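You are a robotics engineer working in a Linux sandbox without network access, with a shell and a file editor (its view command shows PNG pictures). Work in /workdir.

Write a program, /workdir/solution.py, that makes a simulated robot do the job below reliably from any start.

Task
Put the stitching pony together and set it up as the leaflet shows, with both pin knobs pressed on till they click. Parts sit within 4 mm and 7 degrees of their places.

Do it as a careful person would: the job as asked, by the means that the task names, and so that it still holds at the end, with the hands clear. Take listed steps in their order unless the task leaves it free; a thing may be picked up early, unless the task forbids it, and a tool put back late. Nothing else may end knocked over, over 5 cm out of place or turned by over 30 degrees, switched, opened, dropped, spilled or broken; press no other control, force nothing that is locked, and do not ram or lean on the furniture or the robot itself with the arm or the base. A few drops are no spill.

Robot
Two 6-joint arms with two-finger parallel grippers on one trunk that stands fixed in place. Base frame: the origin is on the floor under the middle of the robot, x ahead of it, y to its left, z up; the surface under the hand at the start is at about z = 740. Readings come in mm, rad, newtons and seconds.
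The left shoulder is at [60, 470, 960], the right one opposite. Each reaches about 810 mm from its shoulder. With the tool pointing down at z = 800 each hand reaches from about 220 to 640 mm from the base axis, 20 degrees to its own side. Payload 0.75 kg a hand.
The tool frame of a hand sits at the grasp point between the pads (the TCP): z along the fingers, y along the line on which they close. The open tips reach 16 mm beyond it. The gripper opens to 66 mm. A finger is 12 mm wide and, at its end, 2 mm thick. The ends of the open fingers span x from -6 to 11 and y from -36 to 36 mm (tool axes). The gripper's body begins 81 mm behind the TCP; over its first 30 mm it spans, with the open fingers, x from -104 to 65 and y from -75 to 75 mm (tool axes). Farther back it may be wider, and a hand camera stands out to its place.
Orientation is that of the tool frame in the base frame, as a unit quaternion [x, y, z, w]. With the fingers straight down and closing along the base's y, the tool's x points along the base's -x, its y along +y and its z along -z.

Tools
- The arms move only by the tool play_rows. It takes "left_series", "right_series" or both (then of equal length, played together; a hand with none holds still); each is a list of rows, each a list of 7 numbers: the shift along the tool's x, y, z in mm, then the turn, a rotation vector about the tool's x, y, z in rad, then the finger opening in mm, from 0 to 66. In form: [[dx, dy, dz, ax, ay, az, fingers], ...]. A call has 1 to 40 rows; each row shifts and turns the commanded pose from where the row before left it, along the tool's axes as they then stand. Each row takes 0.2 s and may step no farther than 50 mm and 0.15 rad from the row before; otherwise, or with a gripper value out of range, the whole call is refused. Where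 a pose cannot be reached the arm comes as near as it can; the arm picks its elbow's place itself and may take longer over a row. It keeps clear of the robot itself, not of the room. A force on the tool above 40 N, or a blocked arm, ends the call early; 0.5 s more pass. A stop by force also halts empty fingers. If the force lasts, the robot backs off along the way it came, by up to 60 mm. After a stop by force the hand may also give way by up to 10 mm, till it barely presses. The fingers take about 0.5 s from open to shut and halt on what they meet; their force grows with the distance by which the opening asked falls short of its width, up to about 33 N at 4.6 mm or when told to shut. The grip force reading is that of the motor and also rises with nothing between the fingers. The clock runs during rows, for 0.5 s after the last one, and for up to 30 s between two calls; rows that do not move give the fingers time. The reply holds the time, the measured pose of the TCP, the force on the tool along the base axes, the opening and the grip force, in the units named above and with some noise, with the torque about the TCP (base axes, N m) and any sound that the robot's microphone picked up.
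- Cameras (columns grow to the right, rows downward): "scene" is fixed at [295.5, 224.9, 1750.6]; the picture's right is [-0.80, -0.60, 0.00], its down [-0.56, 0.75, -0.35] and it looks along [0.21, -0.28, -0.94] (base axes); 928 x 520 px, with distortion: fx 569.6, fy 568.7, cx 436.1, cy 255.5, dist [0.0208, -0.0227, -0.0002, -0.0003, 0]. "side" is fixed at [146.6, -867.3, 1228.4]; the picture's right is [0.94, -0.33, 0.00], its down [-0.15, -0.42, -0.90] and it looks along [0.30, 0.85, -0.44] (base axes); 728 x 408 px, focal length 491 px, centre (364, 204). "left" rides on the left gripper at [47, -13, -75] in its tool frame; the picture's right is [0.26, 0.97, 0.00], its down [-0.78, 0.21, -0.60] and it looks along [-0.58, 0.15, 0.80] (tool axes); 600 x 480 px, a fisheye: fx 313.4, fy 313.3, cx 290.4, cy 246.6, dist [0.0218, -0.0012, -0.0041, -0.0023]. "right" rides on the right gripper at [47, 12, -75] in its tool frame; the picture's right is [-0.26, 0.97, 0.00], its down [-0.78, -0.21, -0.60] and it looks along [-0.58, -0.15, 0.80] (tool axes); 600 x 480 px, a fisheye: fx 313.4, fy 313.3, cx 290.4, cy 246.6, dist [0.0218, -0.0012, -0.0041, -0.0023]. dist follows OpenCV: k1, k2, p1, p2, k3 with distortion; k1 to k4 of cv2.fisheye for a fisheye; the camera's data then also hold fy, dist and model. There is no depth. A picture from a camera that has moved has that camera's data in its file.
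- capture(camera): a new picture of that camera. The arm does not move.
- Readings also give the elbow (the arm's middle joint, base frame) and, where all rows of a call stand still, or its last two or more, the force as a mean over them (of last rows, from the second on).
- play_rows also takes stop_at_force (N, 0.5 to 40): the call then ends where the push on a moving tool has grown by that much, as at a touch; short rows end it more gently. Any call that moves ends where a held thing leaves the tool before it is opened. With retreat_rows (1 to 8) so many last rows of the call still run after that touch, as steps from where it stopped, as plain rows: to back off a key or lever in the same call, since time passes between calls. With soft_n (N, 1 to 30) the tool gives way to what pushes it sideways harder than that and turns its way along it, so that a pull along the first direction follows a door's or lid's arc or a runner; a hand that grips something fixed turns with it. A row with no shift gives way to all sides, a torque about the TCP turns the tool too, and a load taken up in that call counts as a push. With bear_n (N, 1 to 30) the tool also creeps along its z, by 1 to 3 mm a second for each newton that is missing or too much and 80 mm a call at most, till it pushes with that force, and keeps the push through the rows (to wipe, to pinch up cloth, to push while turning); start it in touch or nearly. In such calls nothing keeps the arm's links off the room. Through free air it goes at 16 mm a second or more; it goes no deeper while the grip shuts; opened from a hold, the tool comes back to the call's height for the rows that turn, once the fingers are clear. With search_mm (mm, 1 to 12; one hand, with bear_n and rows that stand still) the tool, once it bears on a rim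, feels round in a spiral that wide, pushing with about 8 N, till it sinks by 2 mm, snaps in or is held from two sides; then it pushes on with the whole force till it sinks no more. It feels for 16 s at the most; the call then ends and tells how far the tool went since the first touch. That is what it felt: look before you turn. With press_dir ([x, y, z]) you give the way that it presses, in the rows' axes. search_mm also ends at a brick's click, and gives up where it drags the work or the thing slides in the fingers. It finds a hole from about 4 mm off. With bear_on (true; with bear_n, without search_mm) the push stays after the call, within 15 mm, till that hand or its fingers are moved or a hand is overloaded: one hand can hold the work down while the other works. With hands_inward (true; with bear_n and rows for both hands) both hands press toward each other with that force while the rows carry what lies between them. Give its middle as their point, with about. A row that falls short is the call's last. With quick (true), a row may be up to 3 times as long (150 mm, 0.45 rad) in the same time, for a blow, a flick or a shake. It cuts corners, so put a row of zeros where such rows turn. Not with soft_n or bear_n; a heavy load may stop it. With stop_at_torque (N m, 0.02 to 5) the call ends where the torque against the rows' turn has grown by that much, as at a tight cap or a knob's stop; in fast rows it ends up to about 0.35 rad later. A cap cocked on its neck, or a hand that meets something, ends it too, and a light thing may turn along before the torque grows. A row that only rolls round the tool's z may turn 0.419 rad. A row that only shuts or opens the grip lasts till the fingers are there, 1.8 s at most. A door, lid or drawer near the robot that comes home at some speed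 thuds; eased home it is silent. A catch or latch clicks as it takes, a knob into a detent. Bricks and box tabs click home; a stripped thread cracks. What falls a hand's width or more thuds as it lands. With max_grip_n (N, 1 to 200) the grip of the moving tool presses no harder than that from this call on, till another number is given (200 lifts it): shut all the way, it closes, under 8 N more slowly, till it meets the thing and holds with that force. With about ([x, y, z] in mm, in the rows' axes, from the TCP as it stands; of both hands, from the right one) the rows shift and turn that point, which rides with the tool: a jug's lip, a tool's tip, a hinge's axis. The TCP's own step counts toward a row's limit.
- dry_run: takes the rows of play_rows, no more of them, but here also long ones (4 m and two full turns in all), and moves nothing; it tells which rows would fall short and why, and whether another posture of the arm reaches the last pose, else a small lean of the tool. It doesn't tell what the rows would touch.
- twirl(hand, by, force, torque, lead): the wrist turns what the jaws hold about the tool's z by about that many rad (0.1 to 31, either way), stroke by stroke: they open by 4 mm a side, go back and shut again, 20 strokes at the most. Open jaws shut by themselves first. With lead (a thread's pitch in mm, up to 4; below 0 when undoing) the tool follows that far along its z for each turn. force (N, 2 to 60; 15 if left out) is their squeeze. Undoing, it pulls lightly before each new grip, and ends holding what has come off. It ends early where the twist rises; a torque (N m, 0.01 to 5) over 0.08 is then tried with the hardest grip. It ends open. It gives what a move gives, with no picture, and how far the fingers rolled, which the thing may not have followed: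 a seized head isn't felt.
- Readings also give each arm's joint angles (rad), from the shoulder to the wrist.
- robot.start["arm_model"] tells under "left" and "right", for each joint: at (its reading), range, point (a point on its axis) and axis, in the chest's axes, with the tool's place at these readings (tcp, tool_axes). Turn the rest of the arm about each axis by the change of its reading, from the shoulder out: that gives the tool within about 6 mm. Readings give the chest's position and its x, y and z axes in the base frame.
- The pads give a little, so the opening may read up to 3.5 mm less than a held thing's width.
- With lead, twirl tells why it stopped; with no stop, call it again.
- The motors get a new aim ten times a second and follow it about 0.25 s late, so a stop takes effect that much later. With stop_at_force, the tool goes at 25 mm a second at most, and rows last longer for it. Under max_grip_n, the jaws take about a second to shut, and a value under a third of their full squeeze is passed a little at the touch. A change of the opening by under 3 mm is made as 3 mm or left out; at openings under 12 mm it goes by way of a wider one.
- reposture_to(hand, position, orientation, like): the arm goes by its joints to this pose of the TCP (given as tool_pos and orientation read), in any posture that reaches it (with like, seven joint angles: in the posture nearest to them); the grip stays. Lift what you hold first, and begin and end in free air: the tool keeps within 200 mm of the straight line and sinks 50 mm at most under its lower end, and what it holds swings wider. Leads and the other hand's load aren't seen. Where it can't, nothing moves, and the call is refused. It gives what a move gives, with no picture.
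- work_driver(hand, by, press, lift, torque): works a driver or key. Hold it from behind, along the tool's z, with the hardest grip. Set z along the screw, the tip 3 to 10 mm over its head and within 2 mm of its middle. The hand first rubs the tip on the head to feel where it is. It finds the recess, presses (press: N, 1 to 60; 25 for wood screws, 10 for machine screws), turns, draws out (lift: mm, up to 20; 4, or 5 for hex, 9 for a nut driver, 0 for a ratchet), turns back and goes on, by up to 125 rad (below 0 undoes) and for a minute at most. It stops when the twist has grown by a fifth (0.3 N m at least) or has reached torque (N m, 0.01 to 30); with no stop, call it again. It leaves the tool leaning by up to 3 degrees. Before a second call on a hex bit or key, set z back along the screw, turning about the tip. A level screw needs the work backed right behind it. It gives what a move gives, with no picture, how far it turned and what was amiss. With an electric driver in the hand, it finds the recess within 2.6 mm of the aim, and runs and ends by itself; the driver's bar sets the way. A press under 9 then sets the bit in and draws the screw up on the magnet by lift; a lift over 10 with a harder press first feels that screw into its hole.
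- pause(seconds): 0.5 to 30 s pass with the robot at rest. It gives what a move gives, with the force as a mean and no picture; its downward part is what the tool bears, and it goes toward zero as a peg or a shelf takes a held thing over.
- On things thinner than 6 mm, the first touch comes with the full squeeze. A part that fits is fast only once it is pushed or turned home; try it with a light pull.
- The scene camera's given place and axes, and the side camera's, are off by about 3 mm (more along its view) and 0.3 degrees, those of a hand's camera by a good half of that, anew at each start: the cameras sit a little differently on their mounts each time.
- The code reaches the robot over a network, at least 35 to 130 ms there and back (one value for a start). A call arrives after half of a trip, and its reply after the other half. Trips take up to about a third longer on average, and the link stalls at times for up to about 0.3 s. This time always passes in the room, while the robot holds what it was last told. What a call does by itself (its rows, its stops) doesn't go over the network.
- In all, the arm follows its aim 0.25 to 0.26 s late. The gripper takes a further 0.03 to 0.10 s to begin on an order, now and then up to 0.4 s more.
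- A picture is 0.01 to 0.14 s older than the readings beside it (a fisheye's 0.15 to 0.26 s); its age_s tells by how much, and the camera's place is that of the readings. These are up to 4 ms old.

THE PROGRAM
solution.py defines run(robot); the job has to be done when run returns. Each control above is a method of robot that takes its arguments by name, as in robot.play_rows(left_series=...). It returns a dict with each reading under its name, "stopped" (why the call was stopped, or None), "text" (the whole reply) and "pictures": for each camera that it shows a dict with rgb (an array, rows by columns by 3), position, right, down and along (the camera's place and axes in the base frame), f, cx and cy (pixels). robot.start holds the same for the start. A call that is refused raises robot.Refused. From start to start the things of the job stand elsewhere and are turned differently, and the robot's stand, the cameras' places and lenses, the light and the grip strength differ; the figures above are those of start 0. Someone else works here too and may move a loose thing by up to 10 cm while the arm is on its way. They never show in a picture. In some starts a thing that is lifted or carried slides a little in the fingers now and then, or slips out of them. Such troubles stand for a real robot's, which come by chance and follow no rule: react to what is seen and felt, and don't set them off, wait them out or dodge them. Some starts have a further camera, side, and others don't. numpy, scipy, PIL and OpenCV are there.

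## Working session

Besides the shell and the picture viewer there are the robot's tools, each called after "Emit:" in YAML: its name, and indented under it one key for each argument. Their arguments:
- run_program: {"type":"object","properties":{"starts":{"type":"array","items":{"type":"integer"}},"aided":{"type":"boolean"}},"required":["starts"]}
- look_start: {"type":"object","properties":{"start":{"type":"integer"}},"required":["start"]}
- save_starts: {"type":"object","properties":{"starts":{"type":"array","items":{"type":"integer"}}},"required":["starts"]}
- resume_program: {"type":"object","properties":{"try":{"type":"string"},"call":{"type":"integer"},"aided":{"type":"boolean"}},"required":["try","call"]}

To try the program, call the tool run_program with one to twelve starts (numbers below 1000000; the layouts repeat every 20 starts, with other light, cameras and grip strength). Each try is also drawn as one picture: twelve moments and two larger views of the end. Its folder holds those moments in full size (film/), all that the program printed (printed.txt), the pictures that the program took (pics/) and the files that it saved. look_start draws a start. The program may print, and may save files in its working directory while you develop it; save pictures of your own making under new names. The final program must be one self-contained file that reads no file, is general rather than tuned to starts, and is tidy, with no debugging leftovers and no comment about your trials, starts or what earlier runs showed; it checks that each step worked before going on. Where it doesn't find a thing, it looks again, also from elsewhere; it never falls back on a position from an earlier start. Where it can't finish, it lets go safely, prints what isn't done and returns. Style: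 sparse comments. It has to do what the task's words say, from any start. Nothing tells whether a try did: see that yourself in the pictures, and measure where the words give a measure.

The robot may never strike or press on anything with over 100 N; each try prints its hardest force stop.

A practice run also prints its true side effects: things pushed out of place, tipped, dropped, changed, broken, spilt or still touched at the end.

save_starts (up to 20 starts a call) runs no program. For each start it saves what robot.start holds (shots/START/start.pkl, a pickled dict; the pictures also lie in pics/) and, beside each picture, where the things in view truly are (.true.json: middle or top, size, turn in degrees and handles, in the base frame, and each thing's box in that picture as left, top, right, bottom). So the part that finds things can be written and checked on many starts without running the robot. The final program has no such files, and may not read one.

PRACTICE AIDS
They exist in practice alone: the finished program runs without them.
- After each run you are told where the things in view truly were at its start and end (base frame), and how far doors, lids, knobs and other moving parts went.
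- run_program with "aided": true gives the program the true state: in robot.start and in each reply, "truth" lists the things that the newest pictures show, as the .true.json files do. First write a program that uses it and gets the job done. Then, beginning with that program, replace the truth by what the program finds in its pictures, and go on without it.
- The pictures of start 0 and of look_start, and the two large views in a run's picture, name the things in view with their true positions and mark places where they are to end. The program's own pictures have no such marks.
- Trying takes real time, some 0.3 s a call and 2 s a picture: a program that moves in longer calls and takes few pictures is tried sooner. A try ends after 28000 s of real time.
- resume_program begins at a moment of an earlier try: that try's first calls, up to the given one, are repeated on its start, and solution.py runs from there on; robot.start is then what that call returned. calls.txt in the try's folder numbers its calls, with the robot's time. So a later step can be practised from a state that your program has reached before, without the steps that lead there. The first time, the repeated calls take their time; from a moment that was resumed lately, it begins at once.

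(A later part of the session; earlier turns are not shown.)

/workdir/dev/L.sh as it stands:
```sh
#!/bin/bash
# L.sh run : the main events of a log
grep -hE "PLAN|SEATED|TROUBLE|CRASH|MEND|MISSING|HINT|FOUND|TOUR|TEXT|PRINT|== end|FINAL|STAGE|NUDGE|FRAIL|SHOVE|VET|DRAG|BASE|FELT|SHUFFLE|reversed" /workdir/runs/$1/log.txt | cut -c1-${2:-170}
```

```bash
cd /workdir; for r in 57 1002; do echo "--- $r"; dev/L.sh 031_start$r 200 | tail -70; done
```

```text
--- 57
61/25   BASE (0.18 0.96 2.77 1.08 1.63 30 0.83 0.49 0.31 0.08 0.12 0.00 0.82 0.81 0.65 1.51)
61/25   VET spacer [739.2 362.0 781.0] inf inf
61/25   FRAIL spacer False inf
61/25 STAGE jaw (left left) 9.92 [584.8 486.2 747.9]
99/36   VET cover [761.2 -290.3 751.3] inf inf
99/36   FRAIL cover False inf
99/36   FRAIL cover True inf
99/36 STAGE blue reel (right left) 9.20 [422.5 46.7 740.0]
135/47   VET cover [761.2 -290.3 751.3] inf inf
135/47   FRAIL cover False inf
135/47   FRAIL cover True 6.54
135/47   SHUFFLE cover False
171/58 MISSING gold reel (0.27 nan)
173/59 PLAN spacer (left) 4.47 grasp [0.0 14.2 68.4] [0.0 -0.8 -0.6] 31.00 0
214/71   TEXT stopped in row 4 (left hand): it sank and bears again, or is held from two sides; the commanded pose is now the measured one (the left tool went since the first touch: [-1.9, 0.3, -11.5]
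215/71   FELT spacer 0.48 [1.8 -0.3 0.0]
230/75   SEATED spacer True [0.4 0.6 0.5] [-0.9 -0.1 0.4 0.0 0.4 -0.3]
232/77 PLAN jaw (left) 5.24 grasp [16.9 0.0 134.4] [-0.9 0.0 -0.4] 43.80 0
292/93   SEATED jaw True [-0.1 0.8 0.9] [0.4 -0.2 -0.1 -0.0 0.3 -0.9]
294/95 PLAN jaw (left) 5.38 grasp [-3.8 0.0 133.0] [1.0 0.0 -0.3] 43.80 0
336/107   TEXT stopped in row 4 (left hand): it sank and bears again, or is held from two sides; the commanded pose is now the measured one (the left tool went since the first touch: [3.9, -1.0, -13.1
337/107   FELT jaw 15.19 [1.4 -6.2 -0.0]
352/111   SEATED jaw True [-0.3 1.4 0.8] [0.6 1.8 -0.4 0.2 -0.4 -0.6]
354/113 PLAN cover (right left left) 19.57 grasp [0.0 9.7 19.7] [0.0 -0.6 -0.8] 18.00 0
392/124 PLAN cover (left left) 14.15 grasp [0.0 22.6 26.9] [0.0 -0.5 -0.9] 18.00 0
427/135 PLAN cover (left) 6.67 grasp [7.7 -0.0 26.7] [-0.8 0.0 -0.6] 50.50 0
467/147   TEXT None (the left tool went since the first touch: [0.8, 0.6, 0.2])
468/147   FELT cover -0.31 [2.3 -3.3 0.0]
482/151   SEATED cover True [-0.5 0.1 0.6] [-0.2 0.7 0.0 0.2 -0.1 -0.1]
484/153 PLAN cover (right left left) 18.99 grasp [-13.9 0.0 9.6] [0.9 0.0 0.4] 50.50 0
520/164 PLAN cover (left left) 13.25 grasp [-11.7 0.0 7.3] [0.8 0.0 0.6] 50.50 0
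554/175 PLAN cover (left) 6.63 grasp [-16.2 0.0 18.8] [0.9 0.0 -0.4] 50.50 0
592/187   TEXT stopped in row 4 (left hand): it sank and bears again, or is held from two sides; the commanded pose is now the measured one (the left tool went since the first touch: [-4.3, -2.6, -11.
593/187   FELT cover 11.63 [-4.2 -5.1 -0.0]
617/191   TEXT None (the left tool went since the first touch: [4.8, -1.2, -0.1])
618/191   FELT cover 10.38 [3.4 -3.4 0.0]
634/195   SEATED cover True [0.4 0.3 0.5] [-0.4 0.3 -0.1 -0.1 -0.3 -0.8]
636/197   SHUFFLE draw bar False
656/203   TEXT stopped in row 5 (right hand): the held thing left the tool; the commanded pose is now the measured one ()
657/203 TROUBLE stopped in row 5 (right hand): the held thing left the tool; the commanded pose is now the measured one
664/207 HINT draw bar True 0.92 [418.0 -68.0 747.0]
671/210 FOUND draw bar True 0.88 [418.2 -68.2 747.0] [-0.0 0.0 -1.0]
671/210   SHUFFLE draw bar False
710/221   SHUFFLE draw bar False
745/232   SHUFFLE draw bar False
777/243   SHUFFLE draw bar False
808/254   SHUFFLE draw bar False
843/265   SHUFFLE draw bar False
877/276   SHUFFLE draw bar False
909/287 TROUBLE no way to place the draw bar
916/291 HINT draw bar True 0.72 [416.0 -101.9 752.8]
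923/294 FOUND draw bar True 0.86 [414.9 -103.8 747.0] [-0.0 0.0 -1.0]
923/294 TROUBLE no way to place the draw bar
930/298 HINT draw bar True 0.61 [414.0 -101.7 750.9]
937/301 FOUND draw bar True 0.84 [414.8 -103.7 747.0] [-0.0 0.0 -1.0]
937/301 TROUBLE no way to place the draw bar
944/305 HINT draw bar True 0.59 [413.2 -102.0 755.1]
951/308 FOUND draw bar True 0.84 [414.9 -103.7 747.0] [-0.0 -0.0 1.0]
951/308 TROUBLE no way to place the draw bar
958/312 HINT draw bar True 0.59 [416.3 -103.3 748.6]
965/315 FOUND draw bar True 0.86 [414.8 -103.9 747.0] [0.0 -0.0 1.0]
965/315 TROUBLE no way to place the draw bar
972/319 HINT draw bar True 0.63 [414.1 -103.1 748.1]
979/322 FOUND draw bar True 0.86 [414.8 -103.8 747.0] [-0.0 -0.0 1.0]
979/322 TROUBLE no way to place the draw bar
986/326 HINT draw bar True 0.85 [414.9 -103.3 747.0]
993/329 FOUND draw bar True 0.86 [415.1 -103.9 747.0] [0.0 0.0 -1.0]
993/329 TROUBLE no way to place the draw bar
995/329 PRINT Not done: draw bar, washer, wedge, reel pin, reel pin, blue reel, gold reel, knob, knob, needle case, beeswax
995/329 == end cpu 150.18 t 1505.00
--- 1002
383/134 PLAN blue reel (left) 4.02 grasp [-1.8 -3.2 26.6] [0.1 0.2 -1.0] 37 0
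401/140 PLAN DROP blue reel [457.3 23.6 837.8]
403/140 TROUBLE dropped on purpose
407/142 MISSING knob (0.20 0.06)
415/146 HINT blue reel True 0.81 [401.6 -83.6 759.0]
422/149 FOUND blue reel True 0.89 [401.6 -84.3 759.0] [-0.9 -0.3 0.0]
425/151 HINT knob True 0.34 [390.4 -124.0 751.9]
432/154 FOUND knob True 0.82 [388.8 -125.4 749.0] [0.0 -0.0 1.0]
432/154 PLAN blue reel (left) 5.37 grasp [-8.9 -0.0 7.4] [0.9 0.0 0.5] 37 0
436/156   reversed? blue reel (73.69 73.15)
496/170   SEATED blue reel True [-0.9 0.9 0.8] [0.4 0.8 -0.4 0.1 -0.1 0.6]
498/172 PLAN knob (left) 4.86 grasp [-1.5 -2.6 23.0] [-0.0 -0.0 -1.0] 20.90 0
503/175 PLAN knob (left) 4.85 grasp [2.6 -1.5 23.0] [0.0 -0.0 -1.0] 20.90 0
522/181 PLAN DROP knob [473.8 86.6 823.2]
524/181 TROUBLE dropped on purpose
531/185 HINT knob True 0.70 [471.5 90.1 749.0]
538/188 FOUND knob True 0.87 [472.1 89.9 749.0] [0.0 -0.0 1.0]
538/188 PLAN knob (left) 5.00 grasp [0.0 4.5 22.5] [-0.0 -0.1 -1.0] 20.90 0
590/202   TEXT None (heard: snap)
600/206   SEATED knob True [-0.0 0.5 1.3] [0.6 -0.1 0.8 -0.2 -0.8 0.0]
602/208 PLAN knob (right left) 11.27 grasp [0.7 1.2 23.3] [0.1 0.1 -1.0] 20.90 0
635/219 PLAN knob (left) 5.17 grasp [-1.6 5.8 21.8] [0.1 -0.3 -1.0] 20.90 0
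655/225 PLAN DROP knob [465.1 23.6 820.0]
657/225 TROUBLE dropped on purpose
664/229 HINT knob True 0.72 [467.6 26.0 750.7]
671/232 FOUND knob True 0.86 [467.5 23.4 749.0] [-0.0 0.0 1.0]
671/232 PLAN knob (left) 5.18 grasp [-1.6 -5.8 21.8] [0.1 0.3 -1.0] 20.90 0
720/246   TEXT None (heard: snap)
730/250   SEATED knob True [-0.1 0.2 0.2] [-0.1 0.2 0.6 -0.7 -0.0 0.6]
732/252 PLAN needle case (right) 4.08 grasp [-6.0 0.0 44.8] [0.3 0.0 -1.0] 17.80 0
753/258 PLAN DROP needle case [425.7 -124.9 843.8]
755/258 TROUBLE dropped on purpose
762/262 HINT needle case True 0.91 [453.8 -66.6 748.9]
769/265 FOUND needle case True 0.80 [453.3 -66.9 748.9] [-0.4 -0.9 0.0]
769/265 PLAN beeswax (right) 4.80 grasp [0.0 3.0 -5.6] [0.0 0.0 1.0] 33.50 0
788/271 PLAN DROP beeswax [366.4 -68.9 825.0]
790/271 TROUBLE dropped on purpose
797/275 HINT beeswax True 0.79 [368.5 -68.0 766.0]
804/278 FOUND beeswax True 0.82 [365.7 -68.6 765.4] [0.0 0.0 1.0]
804/278 PLAN beeswax (right) 4.80 grasp [0.0 3.0 29.0] [0.0 0.0 -1.0] 33.50 0
855/294   SEATED beeswax True [-0.1 1.1 2.4] [-0.5 1.4 -0.1 2.4 -0.1 0.0]
857/296 PLAN needle case (right) 7.02 grasp [-5.4 -9.4 54.0] [0.5 0.8 -0.3] 17.80 0
863/298   reversed? needle case (52.80 56.33)
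865/300   SHUFFLE needle case 9.81
869/302   reversed? needle case (54.77 49.27)
899/311   SHUFFLE needle case 6.07
932/322   SHUFFLE needle case 6.07
966/333   SHUFFLE needle case 6.06
1000/344   SHUFFLE needle case 6.06
1033/355   SHUFFLE needle case 6.06
1065/366   SHUFFLE needle case 5.97
1101/377   SHUFFLE needle case 6.07
1134/388 TROUBLE no way to place the needle case
1141/392 HINT needle case True 0.95 [436.4 -12.8 771.0]
1148/395 FOUND needle case True 0.90 [436.6 -13.1 771.0] [-0.0 -0.0 -1.0]
1148/395 TROUBLE no way to place the needle case
1155/399 HINT needle case True 0.94 [436.6 -12.6 771.0]
1162/402 FOUND needle case True 0.89 [436.7 -13.1 771.0] [-0.0 -0.0 -1.0]
1162/402 TROUBLE no way to place the needle case
1169/406 HINT needle case True 0.94 [436.7 -13.1 771.0]
1176/409 FOUND needle case True 0.91 [436.6 -13.2 771.0] [-0.0 -0.0 -1.0]
1176/409 TROUBLE no way to place the needle case
1183/413 HINT needle case True 0.94 [436.5 -12.8 771.0]
1190/416 FOUND needle case True 0.89 [436.6 -13.0 771.0] [0.0 -0.0 -1.0]
1190/416 TROUBLE no way to place the needle case
1197/420 HINT needle case True 0.90 [436.6 -12.9 771.0]
1204/423 FOUND needle case True 0.92 [436.6 -13.1 771.0] [0.0 -0.0 -1.0]
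1204/423 TROUBLE no way to place the needle case
1206/423 PRINT Not done: spacer, jaw, jaw, cover, cover, draw bar, washer, wedge, needle case
1206/423 == end cpu 196.31 t 1795.80
```

```bash
cd /workdir; awk -F'[/ ]' '$1>=28 && $1<=62' runs/031_start57/log.txt | cut -c1-600 | grep -v travel; cat dev/t13.py | head -70; cat dev/t31.py
```

```text
32/14 == advance cpu 36.82 t 67.80
34/16   BASE (0.12 0.78 2.14 1.08 1.46 30 0.64 0.49 0.31 0.01 0.06 0.00 0.83 0.77 0.71 1.73)
34/16   BASE ((0 [42.0 0.0 0.0]) (-25.63 [-0.0 -42.0 0.0]) (0 [21.0 -36.4 0.0]) (0 [36.4 -21.0 0.0]))
34/16 DRAG [-0.0 -42.0 0.0] -25.63
36/17     look left base (True 0 0.90 477 0.66) [0.0 -0.0 -0.0 -0.0 0.0 0.0]
38/18     look left base (True 0 0.86 391 1.16) [0.0 0.0 -0.0 0.0 -0.0 0.0]
41/19     look left base (True 0 0.86 296 0.81) [-0.0 0.0 0.0 0.0 0.0 -0.0]
41/19   settle 0 [-2.0 1.5 0.3] 0.40 [0.5 -8.7 13.4 -4.4 -1.9 5.1]
42/19   settle 1 [-1.2 0.6 -1.5] 0.37 [0.4 -1.2 5.3 -4.2 -2.5 5.1]
43/19   settle 2 [-0.9 0.3 -1.3] 0.35 [0.4 -0.6 3.5 -4.3 -2.4 6.0]
44/19   settle 0 [0.8 -0.1 2.5] 0.23 [0.1 -2.9 -1.5 1.7 2.5 -0.5]
45/19   settle 1 [2.0 -0.3 2.4] 0.36 [2.2 -1.4 -3.5 1.5 -3.1 1.6]
46/19   settle 2 [2.0 -0.2 2.4] 0.41 [2.1 -1.6 -2.2 4.0 -3.6 2.3]
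47/19   settle 3 [2.0 -0.2 2.4] 0.43 [2.0 -1.6 -2.1 4.7 -3.6 2.1]
49/20     look left base (True 0 0.90 189 0.75) [-0.0 0.0 -0.0 -0.0 -0.0 -0.0]
50/20   gripped 31.00 30.50
51/21     look left base (True 0 0.90 181 0.24) [-0.1 0.1 -0.0 -0.0 0.0 0.1]
54/22     look left base (True 0 0.55 163 3.84) [0.0 -0.2 1.6 0.4 -0.1 0.0]
54/22   lifted 31.30 [-1.5 -0.1 1.2 0.0 0.1 0.1]
54/22 == advance cpu 47.19 t 131.00
59/23     look left base (True 0 0.85 389 0.40) [0.6 -0.3 -0.0 0.0 0.0 -0.3]
59/23 == advance cpu 47.44 t 136.70
61/25   BASE (0.18 0.96 2.77 1.08 1.63 30 0.83 0.49 0.31 0.08 0.12 0.00 0.82 0.81 0.65 1.51)
61/25   VET spacer [739.2 362.0 781.0] inf inf
61/25   FRAIL spacer False inf
61/25 STAGE jaw (left left) 9.92 [584.8 486.2 747.9]
"""offline dry executive: t13.py S..."""
from sv import *
import sys
class Dry(Job):
    def __init__(self,s):
        self.scene=W=world(s); W.things=W.things[:21]; self.steps=leaflet_steps(W.base); self.seats=[x for st in self.steps for x in st]
        self.vetted={}; self.base_stood,self.base_suits=W.base.middle,False; self.out=[]; self.surveyed=self.inspected=True; self.arms={h:Arm(self,h) for h in HANDS}
        for h,l in W.limbs.items(): l.read(PARK[h],OPEN)
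    def glance(self): pass
    def inspect(self): pass
    def confirm(self,thing,*a,**k): return True
    def fetch(self,th,hop):
        if th is self.scene.base: th.put(shifted(th.T,hop.start.way)); self.out.append(f'DRAG({hop.hand} {hop.start.way.round()})'); return
        if not hop.end:
            a=self.arms[hop.hand]; a.held,a.hold=th,hop.width; T0=th.T; th.T,th.parent=inv(hop.grasp),a.limb.tool; a.limb.read(a.limb.posture(T0@hop.grasp),OPEN)
            st=self.refuge(a); a.held=None; a.limb.read(PARK[a.hand],OPEN); th.put(st.T); self.out.append(f'FRAIL({th.kind.name} {hop.start.price():.1f} {th.middle.round()})'); return
        st=hop.end; th.put(st.T); th.T=st.T; final=st.seat and st.seat.holder is self.scene.base
        if final: th.seat,st.seat.thing,st.seat.clicked=st.seat,th,True
        if final and th.kind is WASHER: st.seat.host.snug=False
        self.out.append(th.kind.name[:3]+hop.hand[0].upper()+(f'{hop.cost-HOP:.0f}' if final else 'k' if st.seat else '~')+(f's{st.short}' if st.short else ''))
    def shove(self,seat):
        th,out=seat.thing,seat.outward; left=seat.gauge(th.pose)[0]; room=Room(self.scene,[th])
        c=min(touches(th,room,a.limb,foremost(th,out),-out,seat.straddle,left)[1] for a in self.arms.values())
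        self.out.append(f'shove{c:.0f}'); th.T=seat.place(); seat.snug=True
    def nudge(self,arm,th,T,shift,end):
        self.out.append(f'NUDGE({th.kind.name} {shift.round()} {th.kind.apart(end,th.pose)[1]/DEG:.0f})'); th.put(end); th.nudged+=1
    def dry(self):
        for _ in range(70):
            try:
                if not self.advance(): break
            except Trouble as e:
                self.out.append(f'FAIL({e})'); seat=self.current; th=[p for p in self.scene.parts if not p.seat and p.kind is seat.kind][0]
                th.put(seat.place()); th.seat,seat.thing,seat.clicked=seat,th,True
if __name__=='__main__':
  for s in map(int,sys.argv[1:]):
    job=Dry(s); t=time.time(); job.dry(); print(s,round(time.time()-t),' '.join(job.out),flush=True)
"""t31.py snap index : shuffle plan for a part"""
from sv import *
import sys
job=snap(sys.argv[1]); W=job.scene; th=W.parts[int(sys.argv[2])]
print(th.kind.name,th.middle,th.pose[:3,2])
for frail in (False,True):
    t=time.time(); st=job.start_station(th,Room(W,[th]),all_grasps(th.kind,frail)); p=st.price()
    h=np.isfinite(p) and chain(st,relay_stations(W,th.kind,st.room,st.grasps),most=1)
    print(frail,len(st.grasps.T),p,h and (h[0].cost,h[0].hand,h[0].grasp[:3,3],h[0].grasp[:3,2],h[0].end.T[:3,3]),time.time()-t)
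```

```bash
cd /workdir; cat src/j_route.py; cat dev/build.py dev/ed.py
```

```text
# ---------------------------------------------------------------- ways, viewpoints and touches

def retreats(limb, q):
    """Postures near q with the hand drawn back or raised, the nearest first."""
    T = limb.tool_at(q)
    inward = unit((limb.origin - T[:3, 3]) * [1, 1, 0])
    return [limb.posture(shifted(T, EZ * up + inward * pull - T[:3, 2] * back)) for up, pull, back in (
        (0, 0, 45), (50, 0, 0), (30, 0, 80), (120, 0, 0), (110, 80, 0), (200, 60, 0), (230, 160, 0))]


def escapes(limb, q, clearance):
    """The postures, with the hand shifted a little from q, that have most room."""
    T, ways = limb.tool_at(q), unit(np.delete(grid((-1, 0, 1), (-1, 0, 1), (-1, 0, 1)), 13, 0))
    rings = [limb.posture(poses(T[:3, 3] + ways * step, np.tile(T[:3, :3], (26, 1, 1)))) for step in (12, 45)]
    return [q for Q in rings for q in Q[np.argsort(100 * (slack(Q) < 0) - clearance(Q))[:3]]]


def route(room, limb, a, b, opening, load=None, margin=24.):
    """The corners of a clear way from posture a to posture b, with a load (shape, pose in the tool) or none."""
    def clearance(Q):
        gap = room.arm_gap(limb, Q, opening, margin)
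        return gap if load is None else np.minimum(gap, room.gap(load[0], limb.tool_at(Q) @ load[1], margin, [(PLATFORM, pose())]))

    def marks(Q):
        return (limb.tool_at(Q)[:, :3] @ np.array([[0, 0, 1e2, -1e2], [1e2, -1e2, 0, 0], [0, 0, 0, 0], [1, 1, 1, 1]])).reshape(len(Q), -1) / 2

    def clear(u, v):
        Q = np.linspace(u, v, int(norm(np.diff(marks(np.linspace(u, v, 9)), axis=0)).sum() / 14) + 3)[1:-1]
        gone = norm(marks(Q)[:, None] - marks(ends))
        need = np.minimum((spare + .2 * np.maximum(gone - 2 * (24 - margin), np.minimum(gone, 5))).min(1), margin)
        return all((clearance(Q[k::3]) >= need[k::3] - 1e-6).all() for k in range(min(3, len(Q))))

    ends = np.array([a, b])
    spare = clearance(ends) - 2
    if clear(a, b):
        return [b]
    raised = np.array(retreats(limb, a) + retreats(limb, b) + [PARK[limb.hand]])
    pairs = raised[RNG.integers(len(raised), size=(2, 40))]
    mixed = pairs[0] + (pairs[1] - pairs[0]) * RNG.uniform(size=(40, 6)) + RNG.normal(size=(40, 6)) * .1
    nodes = np.vstack([raised, mixed] + [escapes(limb, q, clearance) for q in ends[spare < 8]])
    nodes = nodes[slack(nodes) > 0]
    nodes = np.vstack([ends, nodes[clearance(nodes) >= np.minimum(spare.min() + 4, margin) - 1e-6]])
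    length, tested = norm((nodes[:, None] - nodes) * [3, 3, 2, 1, 1, .7]) + .25, set()
    for _ in range(120):
        before = dijkstra(length, indices=0, return_predecessors=True)[1]
        if before[1] < 0:
            break
        path = [1]
        while path[0]:
            path.insert(0, before[path[0]])
        for i, j in zip(path, path[1:]):
            if (i, j) not in tested and not clear(nodes[i], nodes[j]):
                length[i, j] = length[j, i] = 0
                break
            tested.add((i, j))
        else:
            return list(nodes[path[1:]])
    return None


def vantages(room, limb, watched, blockers, across=None, near=None, far=1.):
    """Postures, best first, from which a hand's camera sees the watched points, if it can at right angles to across."""
    target = watched.mean(0)
    spots = grid(np.array([170, 230, 310]) * far, np.arange(24) * np.pi / 12, np.array([12, 25, 40, 60]) * DEG)
    ways = (spin(2, spots[:, 1]) @ spin(1, -spots[:, 2]))[:, :, 0]
    eyes = target + ways * spots[:, :1]
    Q = limb.posture(limb.gazes(target, eyes, np.arange(12) * np.pi / 6))
    cost = .5 * strain(Q) + .15 * norm(Q - (limb.joints.q if near is None else near)) + (spots[:, :1] / 250) ** 2
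    cost += 0 if across is None else 4 * (ways @ across)[:, None] ** 2
    for k in np.flatnonzero(np.isfinite(cost).any(1)):
        cost[k] += 6 * (cast(blockers, eyes[k], unit(watched - eyes[k]))[0] < norm(watched - eyes[k])).mean()
    order = np.argsort(cost, axis=None)[:np.isfinite(cost).sum()]
    for first in range(0, len(order), 40):
        some = Q.reshape(-1, 6)[order[first:first + 40]]
        yield from some[room.arm_gap(limb, some, OPEN, 30) > 28]


def efforts(room, limb, Ts, shifts, opening, cost, count):
    """Adds to the cost of tool poses that of moving through the shifts; only so many of the best are kept."""
    Q = np.array([limb.posture(poses(Ts[:, :3, 3] + shift, Ts[:, :3, :3])) for shift in shifts])
    cost = cost + strain(Q, -.005).max(0) + 2 * norm(Q[0] - Q[-1])
    best = np.argsort(cost)[:min(np.isfinite(cost).sum(), count)]
    gap = np.zeros(len(Ts))
    if len(best):
        gap[best] = np.min([room.arm_gap(limb, q[best], opening, 8) for q in Q], 0)
    return np.where(gap > 1, cost + (8 - gap) ** 2 / 14, np.inf)


def hand_gap(thing, Ts, opening):
    return np.min([gaps(shape, Us, thing.shape, thing.pose, 8) for shape, Us in finger_poses(Ts, opening) + [(PALM, Ts)]], 0)


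def random_turns(count):
    return Rotation.from_quat(RNG.normal(size=(count, 4))).as_matrix()


def touches(thing, room, limb, spot, way, opening, travel):
    """The best tool pose, and its cost, in which the fingertips press on a spot of a thing and can follow it."""
    R = random_turns(12000)
    R = R[(R[:, :, 2] @ way > .15) & (R[:, 2, 2] < .1)][:2500]
    if opening:
        y = unit(np.cross(way, np.cross(R[:, :, 1], way)))
        x = unit(np.cross(y, R[:, :, 2]))
        R = np.stack([x, y, np.cross(x, y)], -1)
    for aside, a, b in itertools.product((np.eye(3) - np.outer(way, way)) * 2.8, (1, -1), (1, -1)):
        R = R[thing.shape.distance(apply(inv(thing.pose), spot + a * aside + b * R[:, :, 1] * opening / 2 + 3 * way)) < 0]
    if not len(R):
        return None, np.inf
    Ts = poses(spot - (R @ tip_corner(way @ R)[:, :, None])[..., 0], R)
    cost = efforts(room, limb, Ts, np.outer([-16, 0, travel], way), opening, 1.5 * (1 - R[:, :, 2] @ way) ** 2, 150)
    able = np.flatnonzero(np.isfinite(cost))
    gap = hand_gap(thing, pose(-5 * way) @ Ts[able], opening)
    cost[able] += np.where(gap > 1.7, np.maximum(4 - gap, 0) ** 2 / 2, np.inf)
    return Ts[cost.argmin()], cost.min()


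def tip_corner(way):
    """The point of the fingertips that leads in a direction given in the tool's axes."""
    return TIP + EX * 5.15 * np.clip(10 * way[..., :1], -1, 1)


def nudges(thing, room, limb, count=4000):
    """Ways to move a thing over the table with the fingers at its side: tool poses, shifts, costs, and its end poses."""
    shape, T = thing.shape, thing.pose
    spots, ways = apply(T, shape.face), -shape.face_normal @ T[:3, :3].T * [1, 1, 0]
    spots[:, 2] = np.maximum(spots[:, 2] - 8, TABLE + 4)
    fit = norm(ways) > .8
    for aside in (-6, 6):
        fit &= shape.distance(apply(inv(T), spots + 5 * ways + aside * np.cross(EZ, ways) + EZ * 6)) < 0
    k = RNG.choice(np.flatnonzero(fit), count) if fit.any() else np.zeros(0, int)
    spots, noise = spots[k], RNG.normal(size=(3, len(k), 3))
    ways = unit(ways[k] + noise[0] * [.25, .25, 0])
    z = unit(noise[1] * .4 + unit(thing.middle - limb.origin) - EZ)
    y = unit(np.cross(z, ways * RNG.choice([1, -1], (len(k), 1))) + noise[2] * .2)
    x = unit(np.cross(y, z))
    R = np.stack([x, np.cross(z, x), z], -1)
    Ts = poses(spots - R @ TIP, R)
    fit = np.flatnonzero((z[:, 2] < -.4) & (slack(limb.posture(poses(Ts[:, :3, 3] - 12 * ways, R))) > 0))[:900]
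    Ts, spots, ways = Ts[fit], spots[fit], ways[fit]
    shifts = ways * RNG.uniform(20, 75, (len(fit), 1))
    hook, close = np.zeros(len(Ts)), np.arange(len(Ts))
    for _ in range(7):
        close = close[hand_gap(thing, Ts[close], NUDGE_OPENING) < 0]
        Ts[close, :3, 3] -= 4 * ways[close]
        hook[close] += 4
    cost = np.where(hook < 26, (hook / 18) ** 2, np.inf)
    ends, middle = np.tile(T, (len(Ts), 1, 1)), apply(T, shape.centre)
    lever, gyration = spots - middle, np.mean(norm((apply(T, shape.face) - middle)[:, :2])) ** 2
    for _ in range(5):
        turn = spin(2, np.cross(lever, shifts)[:, 2] / 5 / (gyration + norm(lever[:, :2]) ** 2))
        ends = poses(spots + shifts / 5 - (turn @ spots[:, :, None])[..., 0], turn) @ ends
        spots, lever = spots + shifts / 5, (turn @ lever[:, :, None])[..., 0]
        able = np.flatnonzero(np.isfinite(cost))
        cost[able[~keeps_clear(thing, room, ends[able])]] = np.inf
    cost = efforts(room, limb, Ts, [-7 * ways, 0, shifts / 2, shifts], NUDGE_OPENING, cost, 400)
    return [a[np.isfinite(cost)] for a in (Ts, shifts, cost, ends)]


def keeps_clear(thing, room, Ts):
    """Whether a thing, moved over the table to each of the poses, is clear of the others or no nearer to them than now."""
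    gap = room.gap(thing.shape, pose(EZ * 6) @ np.r_[thing.pose[None], Ts], 5)
    return gap[1:] > gap[0] - 1
"""build.py [final] [key=value ...]"""
import glob,sys,json,re
def source(): return '\n\n'.join(open(f).read().rstrip('\n')+'\n' for f in sorted(glob.glob('/workdir/src/[a-z]_*.py')))
if __name__=='__main__':
    s=source()
    if 'final' in sys.argv: s=re.sub(r'(?m)^ *note\(.*\n','',s)
    else:
        s='import os; os.environ["OMP_NUM_THREADS"]=os.environ["OPENBLAS_NUM_THREADS"]="1"\n'+s+''.join(open('/workdir/dev/'+a[4:]).read() for a in sys.argv if a.startswith('exp='))+open('/workdir/dev/wrap.py').read()
        json.dump({k:(int(v) if v.isdigit() else v) for k,v in (a.split('=') for a in sys.argv[1:])},open('/workdir/dev/cfg.json','w'))
    compile(s,'solution.py','exec'); open('/workdir/solution.py','w').write(s)
def sub(f,a,b,n=1):
    f='/workdir/src/'+f if not f.startswith('/') else f
    s=open(f).read(); assert s.count(a)>=1,(f,a); assert n==0 or s.count(a)==1,('many',f,a); open(f,'w').write(s.replace(a,b))
def cut(f,a,b,new):
    f='/workdir/src/'+f
    s=open(f).read(); i=s.index(a); j=s.index(b,i+1) if b else len(s); open(f,'w').write(s[:i]+new+s[j:])
```

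View /workdir/runs/031_start57/film.png

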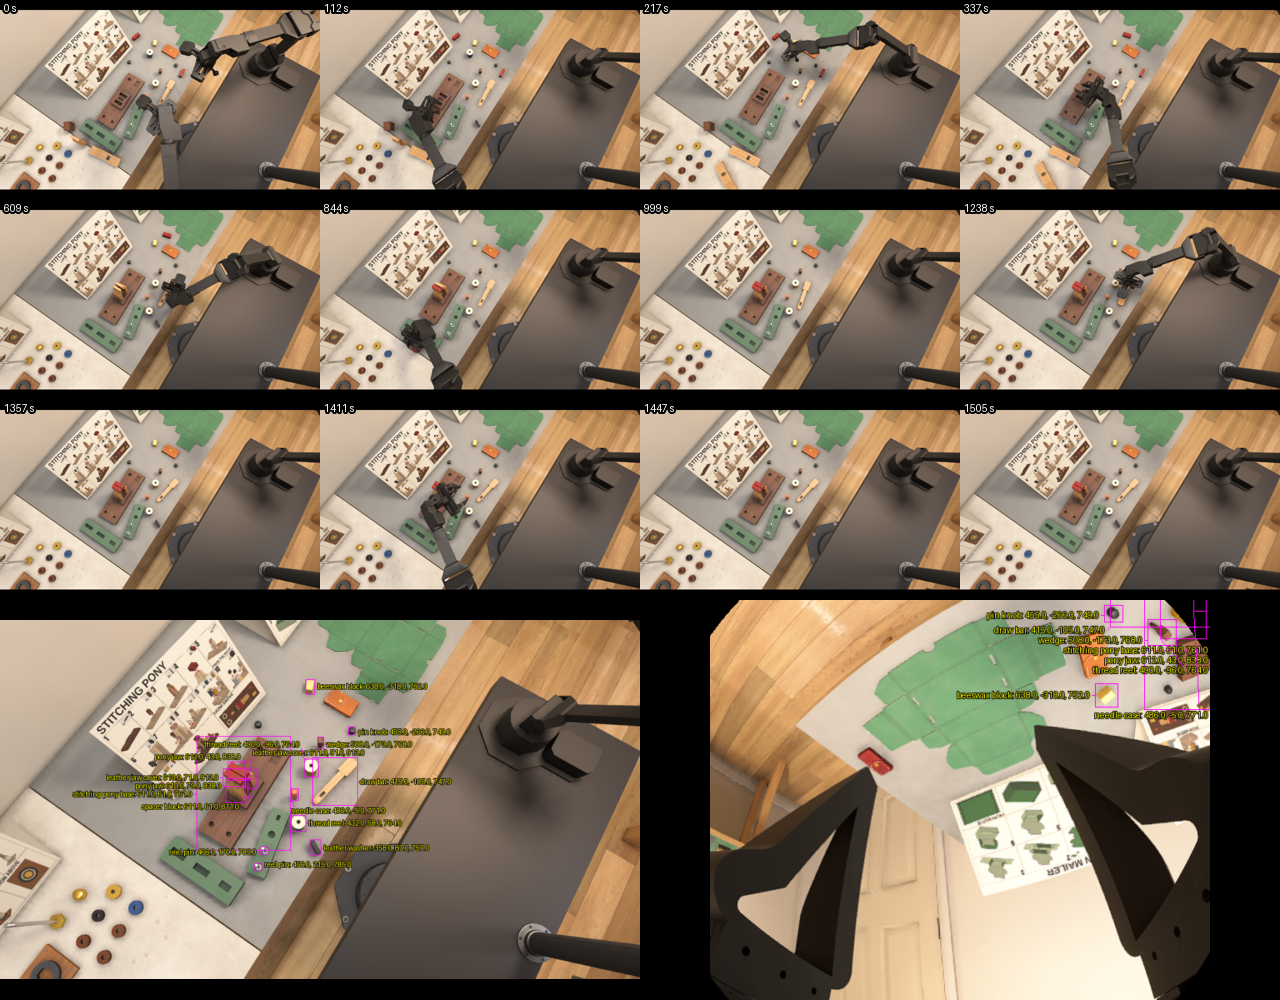

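```bash
cd /workdir; for r in 41 43 48 49 1000; do echo "--- $r"; dev/L.sh 031_start$r 150 | grep -v "PLAN\|FINAL\|TEXT stopped in row 4\|TEXT None\|SEATED\|VET" | head -50; done
```

```text
--- 41
34/16   BASE (0.02 0.55 0.66 1.08 1.08 0.61 0.56 0.49 0.01 0.01 0.00 0.00 0.77 0.77 0.01 0.80)
34/16   FRAIL jaw False inf
34/16   FRAIL jaw True inf
36/17 NUDGE jaw left [663.3 228.6 748.9] [-45.0 18.7 0.0] [0.4 -0.4 -0.8] 769.64 2.77 [627.5 235.1 748.9] 24.76
44/19   NUDGED True [-1.4 2.9 0.2] 6.79
46/21   FRAIL jaw False inf
46/21   FRAIL jaw True inf
48/22 NUDGE jaw left [626.0 238.0 749.1] [32.3 -15.0 0.0] [0.3 -0.1 -1.0] 760.47 -3.85 [633.3 230.4 749.1] 19.30
56/24   NUDGED True [9.2 6.1 0.0] 6.56
58/26 STAGE washer (left left) 13.23 [601.0 97.2 740.0]
129/49   FELT spacer 1.94 [-0.3 -1.2 0.0]
181/67   FELT jaw 0.58 [1.1 -2.4 0.0]
351/121   FELT cover 16.49 [4.0 -2.8 -0.0]
487/155   SHOVE draw bar right -0.24 0.12
531/159   SHOVED draw bar [-0.8 0.9 0.2]
763/232   FELT gold reel 38.71 [-3.6 -4.0 -0.0]
1014/299   FELT knob 0.12 [1.1 2.0 0.0]
1251/379 PRINT The stitching pony is set up.
1251/379 == end cpu 168.03 t 1649.90
--- 43
34/16   BASE (0.02 0.66 0.57 1.08 1.08 0.61 0.56 0.49 0.01 0.01 0.01 0.00 0.80 0.77 0.01 0.80)
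70/28   FELT spacer 0.91 [0.6 1.0 -0.0]
352/118   FELT cover -1.09 [0.3 1.0 0.0]
484/152   SHOVE draw bar right -0.74 0.11
524/156   SHOVED draw bar [-1.8 0.5 0.8]
532/161 MEND washer 13.95 0.62 1.16
533/161   SHOVE draw bar right -0.81 0.11
545/162   SHOVE washer left 14.00 0.90
563/164   SHOVED washer [-0.3 0.6 1.5]
566/165   SHOVED draw bar [-1.1 0.2 0.7]
718/208   FELT reel pin 2.02 [0.7 0.5 0.0]
1124/331   FELT needle case 1.51 [0.1 0.3 0.0]
1218/365 PRINT The stitching pony is set up.
1218/365 == end cpu 143.38 t 1584.40
--- 48
34/16   BASE (0.02 0.56 0.66 1.08 1.08 0.61 0.56 0.49 0.01 0.01 0.00 0.00 0.77 0.77 0.01 0.80)
34/16 STAGE needle case (right right) 10.26 [354.9 -185.4 740.0]
78/32 HINT needle case True 0.94 [355.9 -199.5 748.9]
85/35 FOUND needle case True 0.91 [356.2 -199.8 748.9] [-0.3 -0.9 0.0]
120/47   FELT spacer 11.94 [6.5 -5.0 -0.0]
136/51   FELT spacer 0.55 [-0.1 -0.7 -0.0]
190/69   FELT jaw 28.20 [-0.4 -2.2 -0.0]
207/73   FELT jaw 28.56 [-1.0 -1.5 -0.0]
224/77   FELT jaw 1.40 [0.8 -4.4 -0.0]
390/131   FELT cover 0.40 [1.5 -3.8 -0.0]
611/194   SHOVE draw bar right -0.48 0.12
657/198   SHOVED draw bar [-1.7 1.3 0.6]
797/242   FELT reel pin 2.77 [0.4 -0.1 0.0]
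907/278   FELT gold reel 0.15 [-1.9 -1.6 -0.0]
1037/319 HINT knob True 0.89 [407.6 -281.1 745.0]
1044/322 FOUND knob True 0.90 [407.3 -282.6 749.0] [-0.0 0.0 1.0]
1181/365   FELT knob 10.04 [-4.1 -5.4 -0.0]
1251/389   FELT beeswax 0.81 [-0.5 -0.9 -0.0]
1272/397   reversed? needle case (56.34 55.88)
1305/407   FELT needle case 1.37 [0.6 5.3 -0.0]
1344/423 PRINT The stitching pony is set up.
1344/423 == end cpu 164.64 t 1829.80
--- 49
34/16   BASE (0.01 0.53 0.89 1.04 1.08 0.67 0.56 0.49 0.01 0.01 0.00 0.00 0.77 0.77 0.13 1.15)
34/16   FRAIL jaw False inf
34/16   FRAIL jaw True inf
36/17 NUDGE jaw left [631.8 117.2 753.7] [-36.7 -2.8 0.0] [0.3 -0.5 -0.8] 757.16 -2.32 [621.1 110.9 753.7] 19.58
43/19   NUDGED True [2.6 -1.3 0.0] 1.47
45/21   FRAIL jaw False inf
45/21   FRAIL jaw True inf
47/22 NUDGE jaw left [715.4 347.8 753.9] [43.7 -40.5 -0.0] [0.5 -0.3 -0.8] 767.90 13.52 [735.0 309.3 753.9] 27.35
54/24   NUDGED True [10.1 19.6 -0.2] 3.59
56/26   FRAIL jaw False inf
56/26   FRAIL jaw True inf
58/27 NUDGE jaw left [745.0 328.9 753.6] [21.1 -9.1 0.0] [0.7 -0.3 -0.6] 764.76 5.07 [755.2 325.8 753.6] 14.05
66/29   NUDGED True [-3.4 -4.0 0.3] 1.78
68/31   FRAIL jaw False inf
68/31   FRAIL jaw True inf
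70/32 NUDGE jaw left [751.7 321.7 753.9] [11.3 -21.3 -0.0] [0.6 -0.4 -0.6] 760.54 3.18 [757.9 302.1 753.9] 10.19
78/34   NUDGED True [3.4 2.6 -0.1] 0.54
80/36   FRAIL jaw False inf
80/36   FRAIL jaw True 4.88
80/36   SHUFFLE jaw False
687/213 TROUBLE no clear way for the left arm
729/228   SHOVE draw bar right -0.67 0.16
772/232   SHOVED draw bar [-1.8 1.0 0.3]
1495/455 PRINT The stitching pony is set up.
1495/455 == end cpu 175.01 t 1995.40
--- 1000
34/16   BASE (0.03 0.97 0.66 1.08 1.08 0.61 0.86 0.49 0.31 0.19 0.12 0.00 0.82 0.78 0.03 0.80)
57/22 TROUBLE dropped on purpose
62/26 HINT spacer True 0.81 [543.1 140.2 776.1]
69/29 FOUND spacer True 0.78 [543.4 140.7 776.2] [-1.0 0.0 0.1]
189/64 TROUBLE dropped on purpose
196/68 HINT jaw True 0.62 [450.6 132.4 769.1]
203/71 FOUND jaw True 0.88 [452.4 132.2 764.7] [-1.0 -0.0 -0.0]
320/106 TROUBLE dropped on purpose
327/110 HINT jaw True 0.67 [539.8 285.7 757.1]
334/113 FOUND jaw True 0.82 [538.2 285.5 764.4] [1.0 -0.1 -0.3]
373/124   FELT jaw 27.20 [4.1 -3.5 -0.0]
389/128   FELT jaw 27.40 [-0.4 -1.9 -0.0]
403/132   FELT jaw 28.04 [4.4 -3.8 -0.0]
417/136   FELT jaw 2.00 [1.0 -1.5 -0.0]
457/148 TROUBLE dropped on purpose
464/152 HINT cover True 0.80 [614.2 -160.2 749.0]
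471/155 FOUND cover True 0.88 [614.0 -160.1 749.0] [-1.0 0.0 0.0]
471/155   FRAIL cover False inf
471/155   FRAIL cover True 9.84
471/155   SHUFFLE cover False
573/190 HINT cover True 0.81 [670.3 -273.5 751.3]
580/193 FOUND cover True 0.91 [670.0 -273.3 751.3] [0.0 0.0 1.0]
605/199 TROUBLE dropped on purpose
612/203 HINT cover True 0.87 [709.0 -160.6 749.0]
619/206 FOUND cover True 0.85 [708.5 -160.3 749.0] [-1.0 0.0 0.0]
619/206   FRAIL cover False inf
619/206   FRAIL cover True inf
622/207   FRAIL cover False inf
622/207   FRAIL cover True inf
624/208 TROUBLE no way to place the cover
631/212 HINT cover True 0.89 [708.2 -160.6 749.8]
638/215 FOUND cover True 0.87 [708.6 -160.3 749.0] [1.0 -0.0 0.0]
638/215   FRAIL cover False inf
638/215   FRAIL cover True inf
641/216 NUDGE cover right [708.1 -160.3 748.9] [18.4 -10.3 0.0] [0.5 0.3 -0.8] 761.49 -0.12 [720.4 -165.1 748.9] 34.02
649/218   NUDGED True [4.1 3.9 0.0] 22.73
651/220   FRAIL cover False inf
651/220   FRAIL cover True 6.41
651/220   SHUFFLE cover False
766/255 TROUBLE dropped on purpose
773/259 HINT draw bar True 0.66 [461.7 -150.0 762.6]
780/262 FOUND draw bar True 0.89 [463.5 -151.9 754.8] [0.1 1.0 0.0]
822/277 HINT draw bar True 0.72 [525.5 -372.8 747.0]
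829/280 FOUND draw bar True 0.66 [525.4 -372.9 747.0] [-0.0 -0.0 1.0]
978/315 TROUBLE dropped on purpose
985/319 HINT washer True 0.71 [470.4 -49.9 757.7]
992/322 FOUND washer True 0.64 [470.4 -49.2 757.0] [-0.6 -0.0 0.8]
1021/333   SHOVE draw bar right -0.13 0.10
1055/337   SHOVED draw bar [-1.6 0.5 1.5]
1063/342 MEND washer 31.07 1.59 1.71
```

```bash
cd /workdir; cat dev/sv.py; cat src/c_robot.py
```

```text
from P import *
import pickle, glob, json, time
SH={'left':np.array([60.,470,960]),'right':np.array([60.,-470,960])}
def load(s): return pickle.load(open(glob.glob(f'/workdir/runs/01[01]_start{s}/log.pkl')[0],'rb'))
def truth(s): return json.load(open(f'/workdir/shots/{s % 20}/pics/000_scene.true.json'))['things']
def shots(s, W=None):
    W = W or Scene(SH); out=[]
    for name,pic,rd in load(s):
        for h,(q,w) in rd.items(): W.limbs[h].read(q,w)
        out.append(Shot(W,name,pic))
    return W,out
def draw(shot, bodies, scale=1., blockers=False, label=None, colours=None):
    im=cv2.resize(shot.rgb[:,:,::-1],None,fx=scale,fy=scale,interpolation=cv2.INTER_CUBIC)
    for k in range(len(bodies)):
        o=Outline(shot,shot.pose,bodies,k,3/scale,shot.blockers)
        if len(o.index):
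            for u,v in (shot.lens.project(apply(inv(shot.pose)@bodies[k][1],o.points))+.5)*scale-.5: cv2.circle(im,(int(u*16),int(v*16)),11,colours[k] if colours else (255,255,0),-1,cv2.LINE_AA,4)
    if blockers:
        m=np.zeros(shot.rgb.shape[:2],np.uint8)
        for sh,T in shot.blockers: silhouette(shot,shot.pose,sh,T,m,1)
        m=cv2.resize(m,im.shape[1::-1],interpolation=cv2.INTER_NEAREST); im[cv2.morphologyEx(m,cv2.MORPH_GRADIENT,np.ones((2,2),np.uint8))>0]=(0,255,255)
    if label is not None: cv2.putText(im,str(label),(5,20),0,.7,(0,255,255),2)
    return im
def sheet(ims,cols,fn,size=None):
    h=max(i.shape[0] for i in ims); w=max(i.shape[1] for i in ims)
    if size: w,h=size; ims=[cv2.resize(i,None,fx=min(w/i.shape[1],h/i.shape[0]),fy=min(w/i.shape[1],h/i.shape[0]),interpolation=cv2.INTER_AREA)[:h,:w] for i in ims]
    ims=[np.pad(i,((0,h-i.shape[0]),(0,w-i.shape[1]),(0,0))) for i in ims]
    while len(ims)%cols: ims.append(ims[0]*0)
    cv2.imwrite(fn,np.vstack([np.hstack(ims[i:i+cols]) for i in range(0,len(ims),cols)]))
KINDS={k.name:k for k in (BASE,RACK,TRAY,BAR,JAW,SPACER,COVER,BLUE_REEL,GOLD_REEL,NEEDLE_CASE,WAX,WEDGE,WASHER,KNOB,PIN,LEAFLET)}
def world(s):
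    d=pickle.load(open(f'/workdir/dev/w{s}.pkl','rb')); W=Scene(SH); W.edge,W.clutter,W.unsafe=d['edge'],d['clutter'],d['unsafe']
    for k,(n,T) in enumerate(d['things']): (W.things[k] if k<19 else W.add(KINDS[n])).put(T)
    for h,(a,z,c) in d['limbs'].items(): l=W.limbs[h]; l.shoulder.T,l.joints.zeros,l.camera.T=a,z,c
    return W
def plan_view(W,extra=(),k=.36,label=''):
    im=np.full((int(760*k),int(1400*k),3),200,np.uint8); px=lambda P: np.int32(np.c_[(720-P[:,1])*k,(960-P[:,0])*k])
    for P,c in ((W.unsafe,(170,170,170)),(W.clutter,(255,0,255))):
        for u,v in px(P): cv2.circle(im,(int(u),int(v)),1,c,-1)
    cols=[(20,50,110),(60,160,230),(0,0,230),(0,0,0),(120,120,120),(255,255,255),(230,0,0),(0,130,130),(0,90,255),(0,230,230),(0,160,0)]
    for sh,T in sorted(W.bodies()+list(extra),key=lambda b:apply(b[1],b[0].middle)[2]-1000*(b[0] is LEAFLET.shape)):
        for p in sh.pieces:
            if p.mat is not None: cv2.fillConvexPoly(im,cv2.convexHull(px(apply(T,p.verts))),cols[sh.mats[1] if len(sh.mats)==4 and sh.mats[0]==CREAM else p.mat])
    cv2.line(im,(0,int((960-W.edge[0])*k)),(2000,int((960-W.edge[0])*k)),(0,0,0)); cv2.putText(im,str(label),(5,20),0,.7,(0,0,200),2); return im
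# ---------------------------------------------------------------- the robot's build

UPPER_ARM = np.array([59.55, 0, 300])
FOREARM, HAND_LENGTH = 300., 199.7
JOINT_LOW = np.array([-2.6, -1.7, .42, -2.95, .22, -2.95])
JOINT_HIGH = np.array([2.6, 1.225, 2.9, 2.95, 2.05, 2.95])
OPEN = 66.
TIP, PAD = np.array([3.8, 0, 16.1]), np.array([3., 0, 9])
HAND_BALLS = np.array([(0, 0, -48, 76), (-4, 0, -104, 88), (-100, 0, -113, 37)], float)
COMPLIANCE = np.array([2.9, 2.9, 2.4, 9, 9, 9]) * 1e-6


def spin(axis, a):
    R = np.zeros(np.shape(a) + (3, 3))
    i, j = (axis + 1) % 3, (axis + 2) % 3
    R[..., axis, axis], R[..., i, i], R[..., j, j] = 1, np.cos(a), np.cos(a)
    R[..., j, i], R[..., i, j] = np.sin(a), -np.sin(a)
    return R


def poses(p, R):
    T = np.zeros(np.shape(R)[:-2] + (4, 4))
    T[..., :3, :3], T[..., :3, 3], T[..., 3, 3] = R, p, 1
    return T


def links(q):
    """Poses of upper arm, forearm and tool as seen from the shoulder, for any number of postures."""
    a = np.moveaxis(np.asarray(q, float), -1, 0)
    upper = spin(2, a[0]) @ spin(1, a[1])
    fore = upper @ spin(1, a[2])
    tool = fore @ spin(2, a[3]) @ spin(1, a[4]) @ spin(2, a[5])
    elbow = upper @ UPPER_ARM
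    return poses(0, upper), poses(elbow, fore), poses(elbow + fore[..., 2] * FOREARM + tool[..., 2] * HAND_LENGTH, tool)


def posture(T):
    """Joint angles for tool poses seen from the shoulder; out of reach, the elbow comes out straight."""
    x, y, z = np.moveaxis(T[..., :3, 3] - T[..., :3, 2] * HAND_LENGTH, -1, 0)
    upper, lean, r = norm(UPPER_ARM), np.arctan2(UPPER_ARM[0], UPPER_ARM[2]), np.hypot(x, y)
    bend = np.arccos(np.clip((r * r + z * z - upper ** 2 - FOREARM ** 2) / (2 * upper * FOREARM), -1, 1))
    yaw = np.arctan2(y, x)
    lift = np.arctan2(r, z) - np.arctan2(FOREARM * np.sin(bend), upper + FOREARM * np.cos(bend)) - lean
    M = spin(1, -(lift + bend + lean)) @ spin(2, -yaw) @ T[..., :3, :3]
    return np.stack([yaw, lift, bend + lean, np.arctan2(M[..., 1, 2], M[..., 0, 2]),
                     np.arccos(np.clip(M[..., 2, 2], -1, 1)), np.arctan2(M[..., 2, 1], -M[..., 2, 0])], -1)


def slack(q):
    return np.minimum(q - JOINT_LOW, JOINT_HIGH - q).min(-1)


def overreach(origin, T):
    """How far the wrist would have to go beyond its reach for the tool to stand at T."""
    wrist = T[..., :3, 3] - T[..., :3, 2] * HAND_LENGTH - origin
    elbow = spin(1, JOINT_HIGH[1]) @ UPPER_ARM
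    return np.hypot(np.maximum(norm(wrist[..., :2]) - elbow[0], 0), wrist[..., 2] - elbow[2]) - FOREARM


def tool_jacobian(q):
    """Small motion of the tool, in its own axes, for each joint."""
    upper, fore, tool = links(q)
    wrist = apply(tool, -EZ * HAND_LENGTH)
    axes = np.array([EZ, upper[:3, 1], upper[:3, 1], fore[:3, 2], fore[:3, :3] @ rz(q[3])[:, 1], tool[:3, 2]])
    arms = tool[:3, 3] - np.array([np.zeros(3), np.zeros(3), fore[:3, 3], wrist, wrist, wrist])
    return np.hstack([np.cross(axes, arms) @ tool[:3, :3], axes @ tool[:3, :3]]).T


def trunk_gap(origin, q):
    """How far the hand is from where the robot holds it off its own trunk."""
    tool = links(q)[2]
    P = HAND_BALLS[:, :3] @ tool[..., :3, :3].swapaxes(-1, -2) + tool[..., None, :3, 3] + origin
    ledge = norm(np.maximum(P[..., ::2] - (159, 824), 0)) - HAND_BALLS[:, 3]
    post = np.hypot(norm(P[..., 1, :2] - origin[:2]), np.maximum(P[..., 1, 2] - 834, 0)) - 194
    return np.minimum(ledge.min(-1), post)


def camera_mount(hand):
    side = 1 if hand == 'left' else -1
    along = unit([-.577, side * .1527, .8024])
    down = unit(np.cross(along, [side * .256, .9667, 0]))
    return pose((47.15, -side * 12.45, -75.4), np.c_[np.cross(down, along), down, along])


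def finger(side, extra=0.):
    """One finger, grown by extra, with its pad's plane at y = 0."""
    def across(a, b):
        return side * (a - extra), side * (b + extra)
    blade = stack([(16.1 + extra, (-1.3 - extra, 9 + extra), across(.05, .55)),
                   (-46, (-23 - extra, 20.9 + extra), across(5.9, 29.6))], BLACK)
    return Shape(blade, box((-24 - extra, 27.7 + extra), across(6, 27), (-83, -44 + extra), BLACK))


FINGERS = {side: finger(side) for side in (1, -1)}
FINGER_SHADOWS = {side: finger(side, 2.) for side in (1, -1)}
PALM = Shape(box((-32, 22), 150, (-106, -81), BLACK), box((-36, 32), 76, (-225, -106), BLACK),
             box((-110, -32), 48, (-146, -98), BLACK), box((22, 65), 50, (-106, -76), BLACK), step=3)
UPPER_LINK = Shape(box((-38, 38), 80, (-60, 330), BLACK), box((0, 100), 90, (255, 340), BLACK), step=6)
FORE_LINK = Shape(box(70, 84, (-40, 325), BLACK), step=6)
PLATFORM = Shape(box((-100, 182), 1320, (740, 800), BLACK),
                 *[box(about(60, w), about(y, w), (790, top), BLACK) for y in (-470, 470) for w, top in ((170, 885), (100, 1000))],
                 step=12)
PARK = {'left': np.array([.3, -.6, 1.9, 0, 1.5, 0]), 'right': np.array([-.3, -.6, 1.9, 0, 1.5, 0])}
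```

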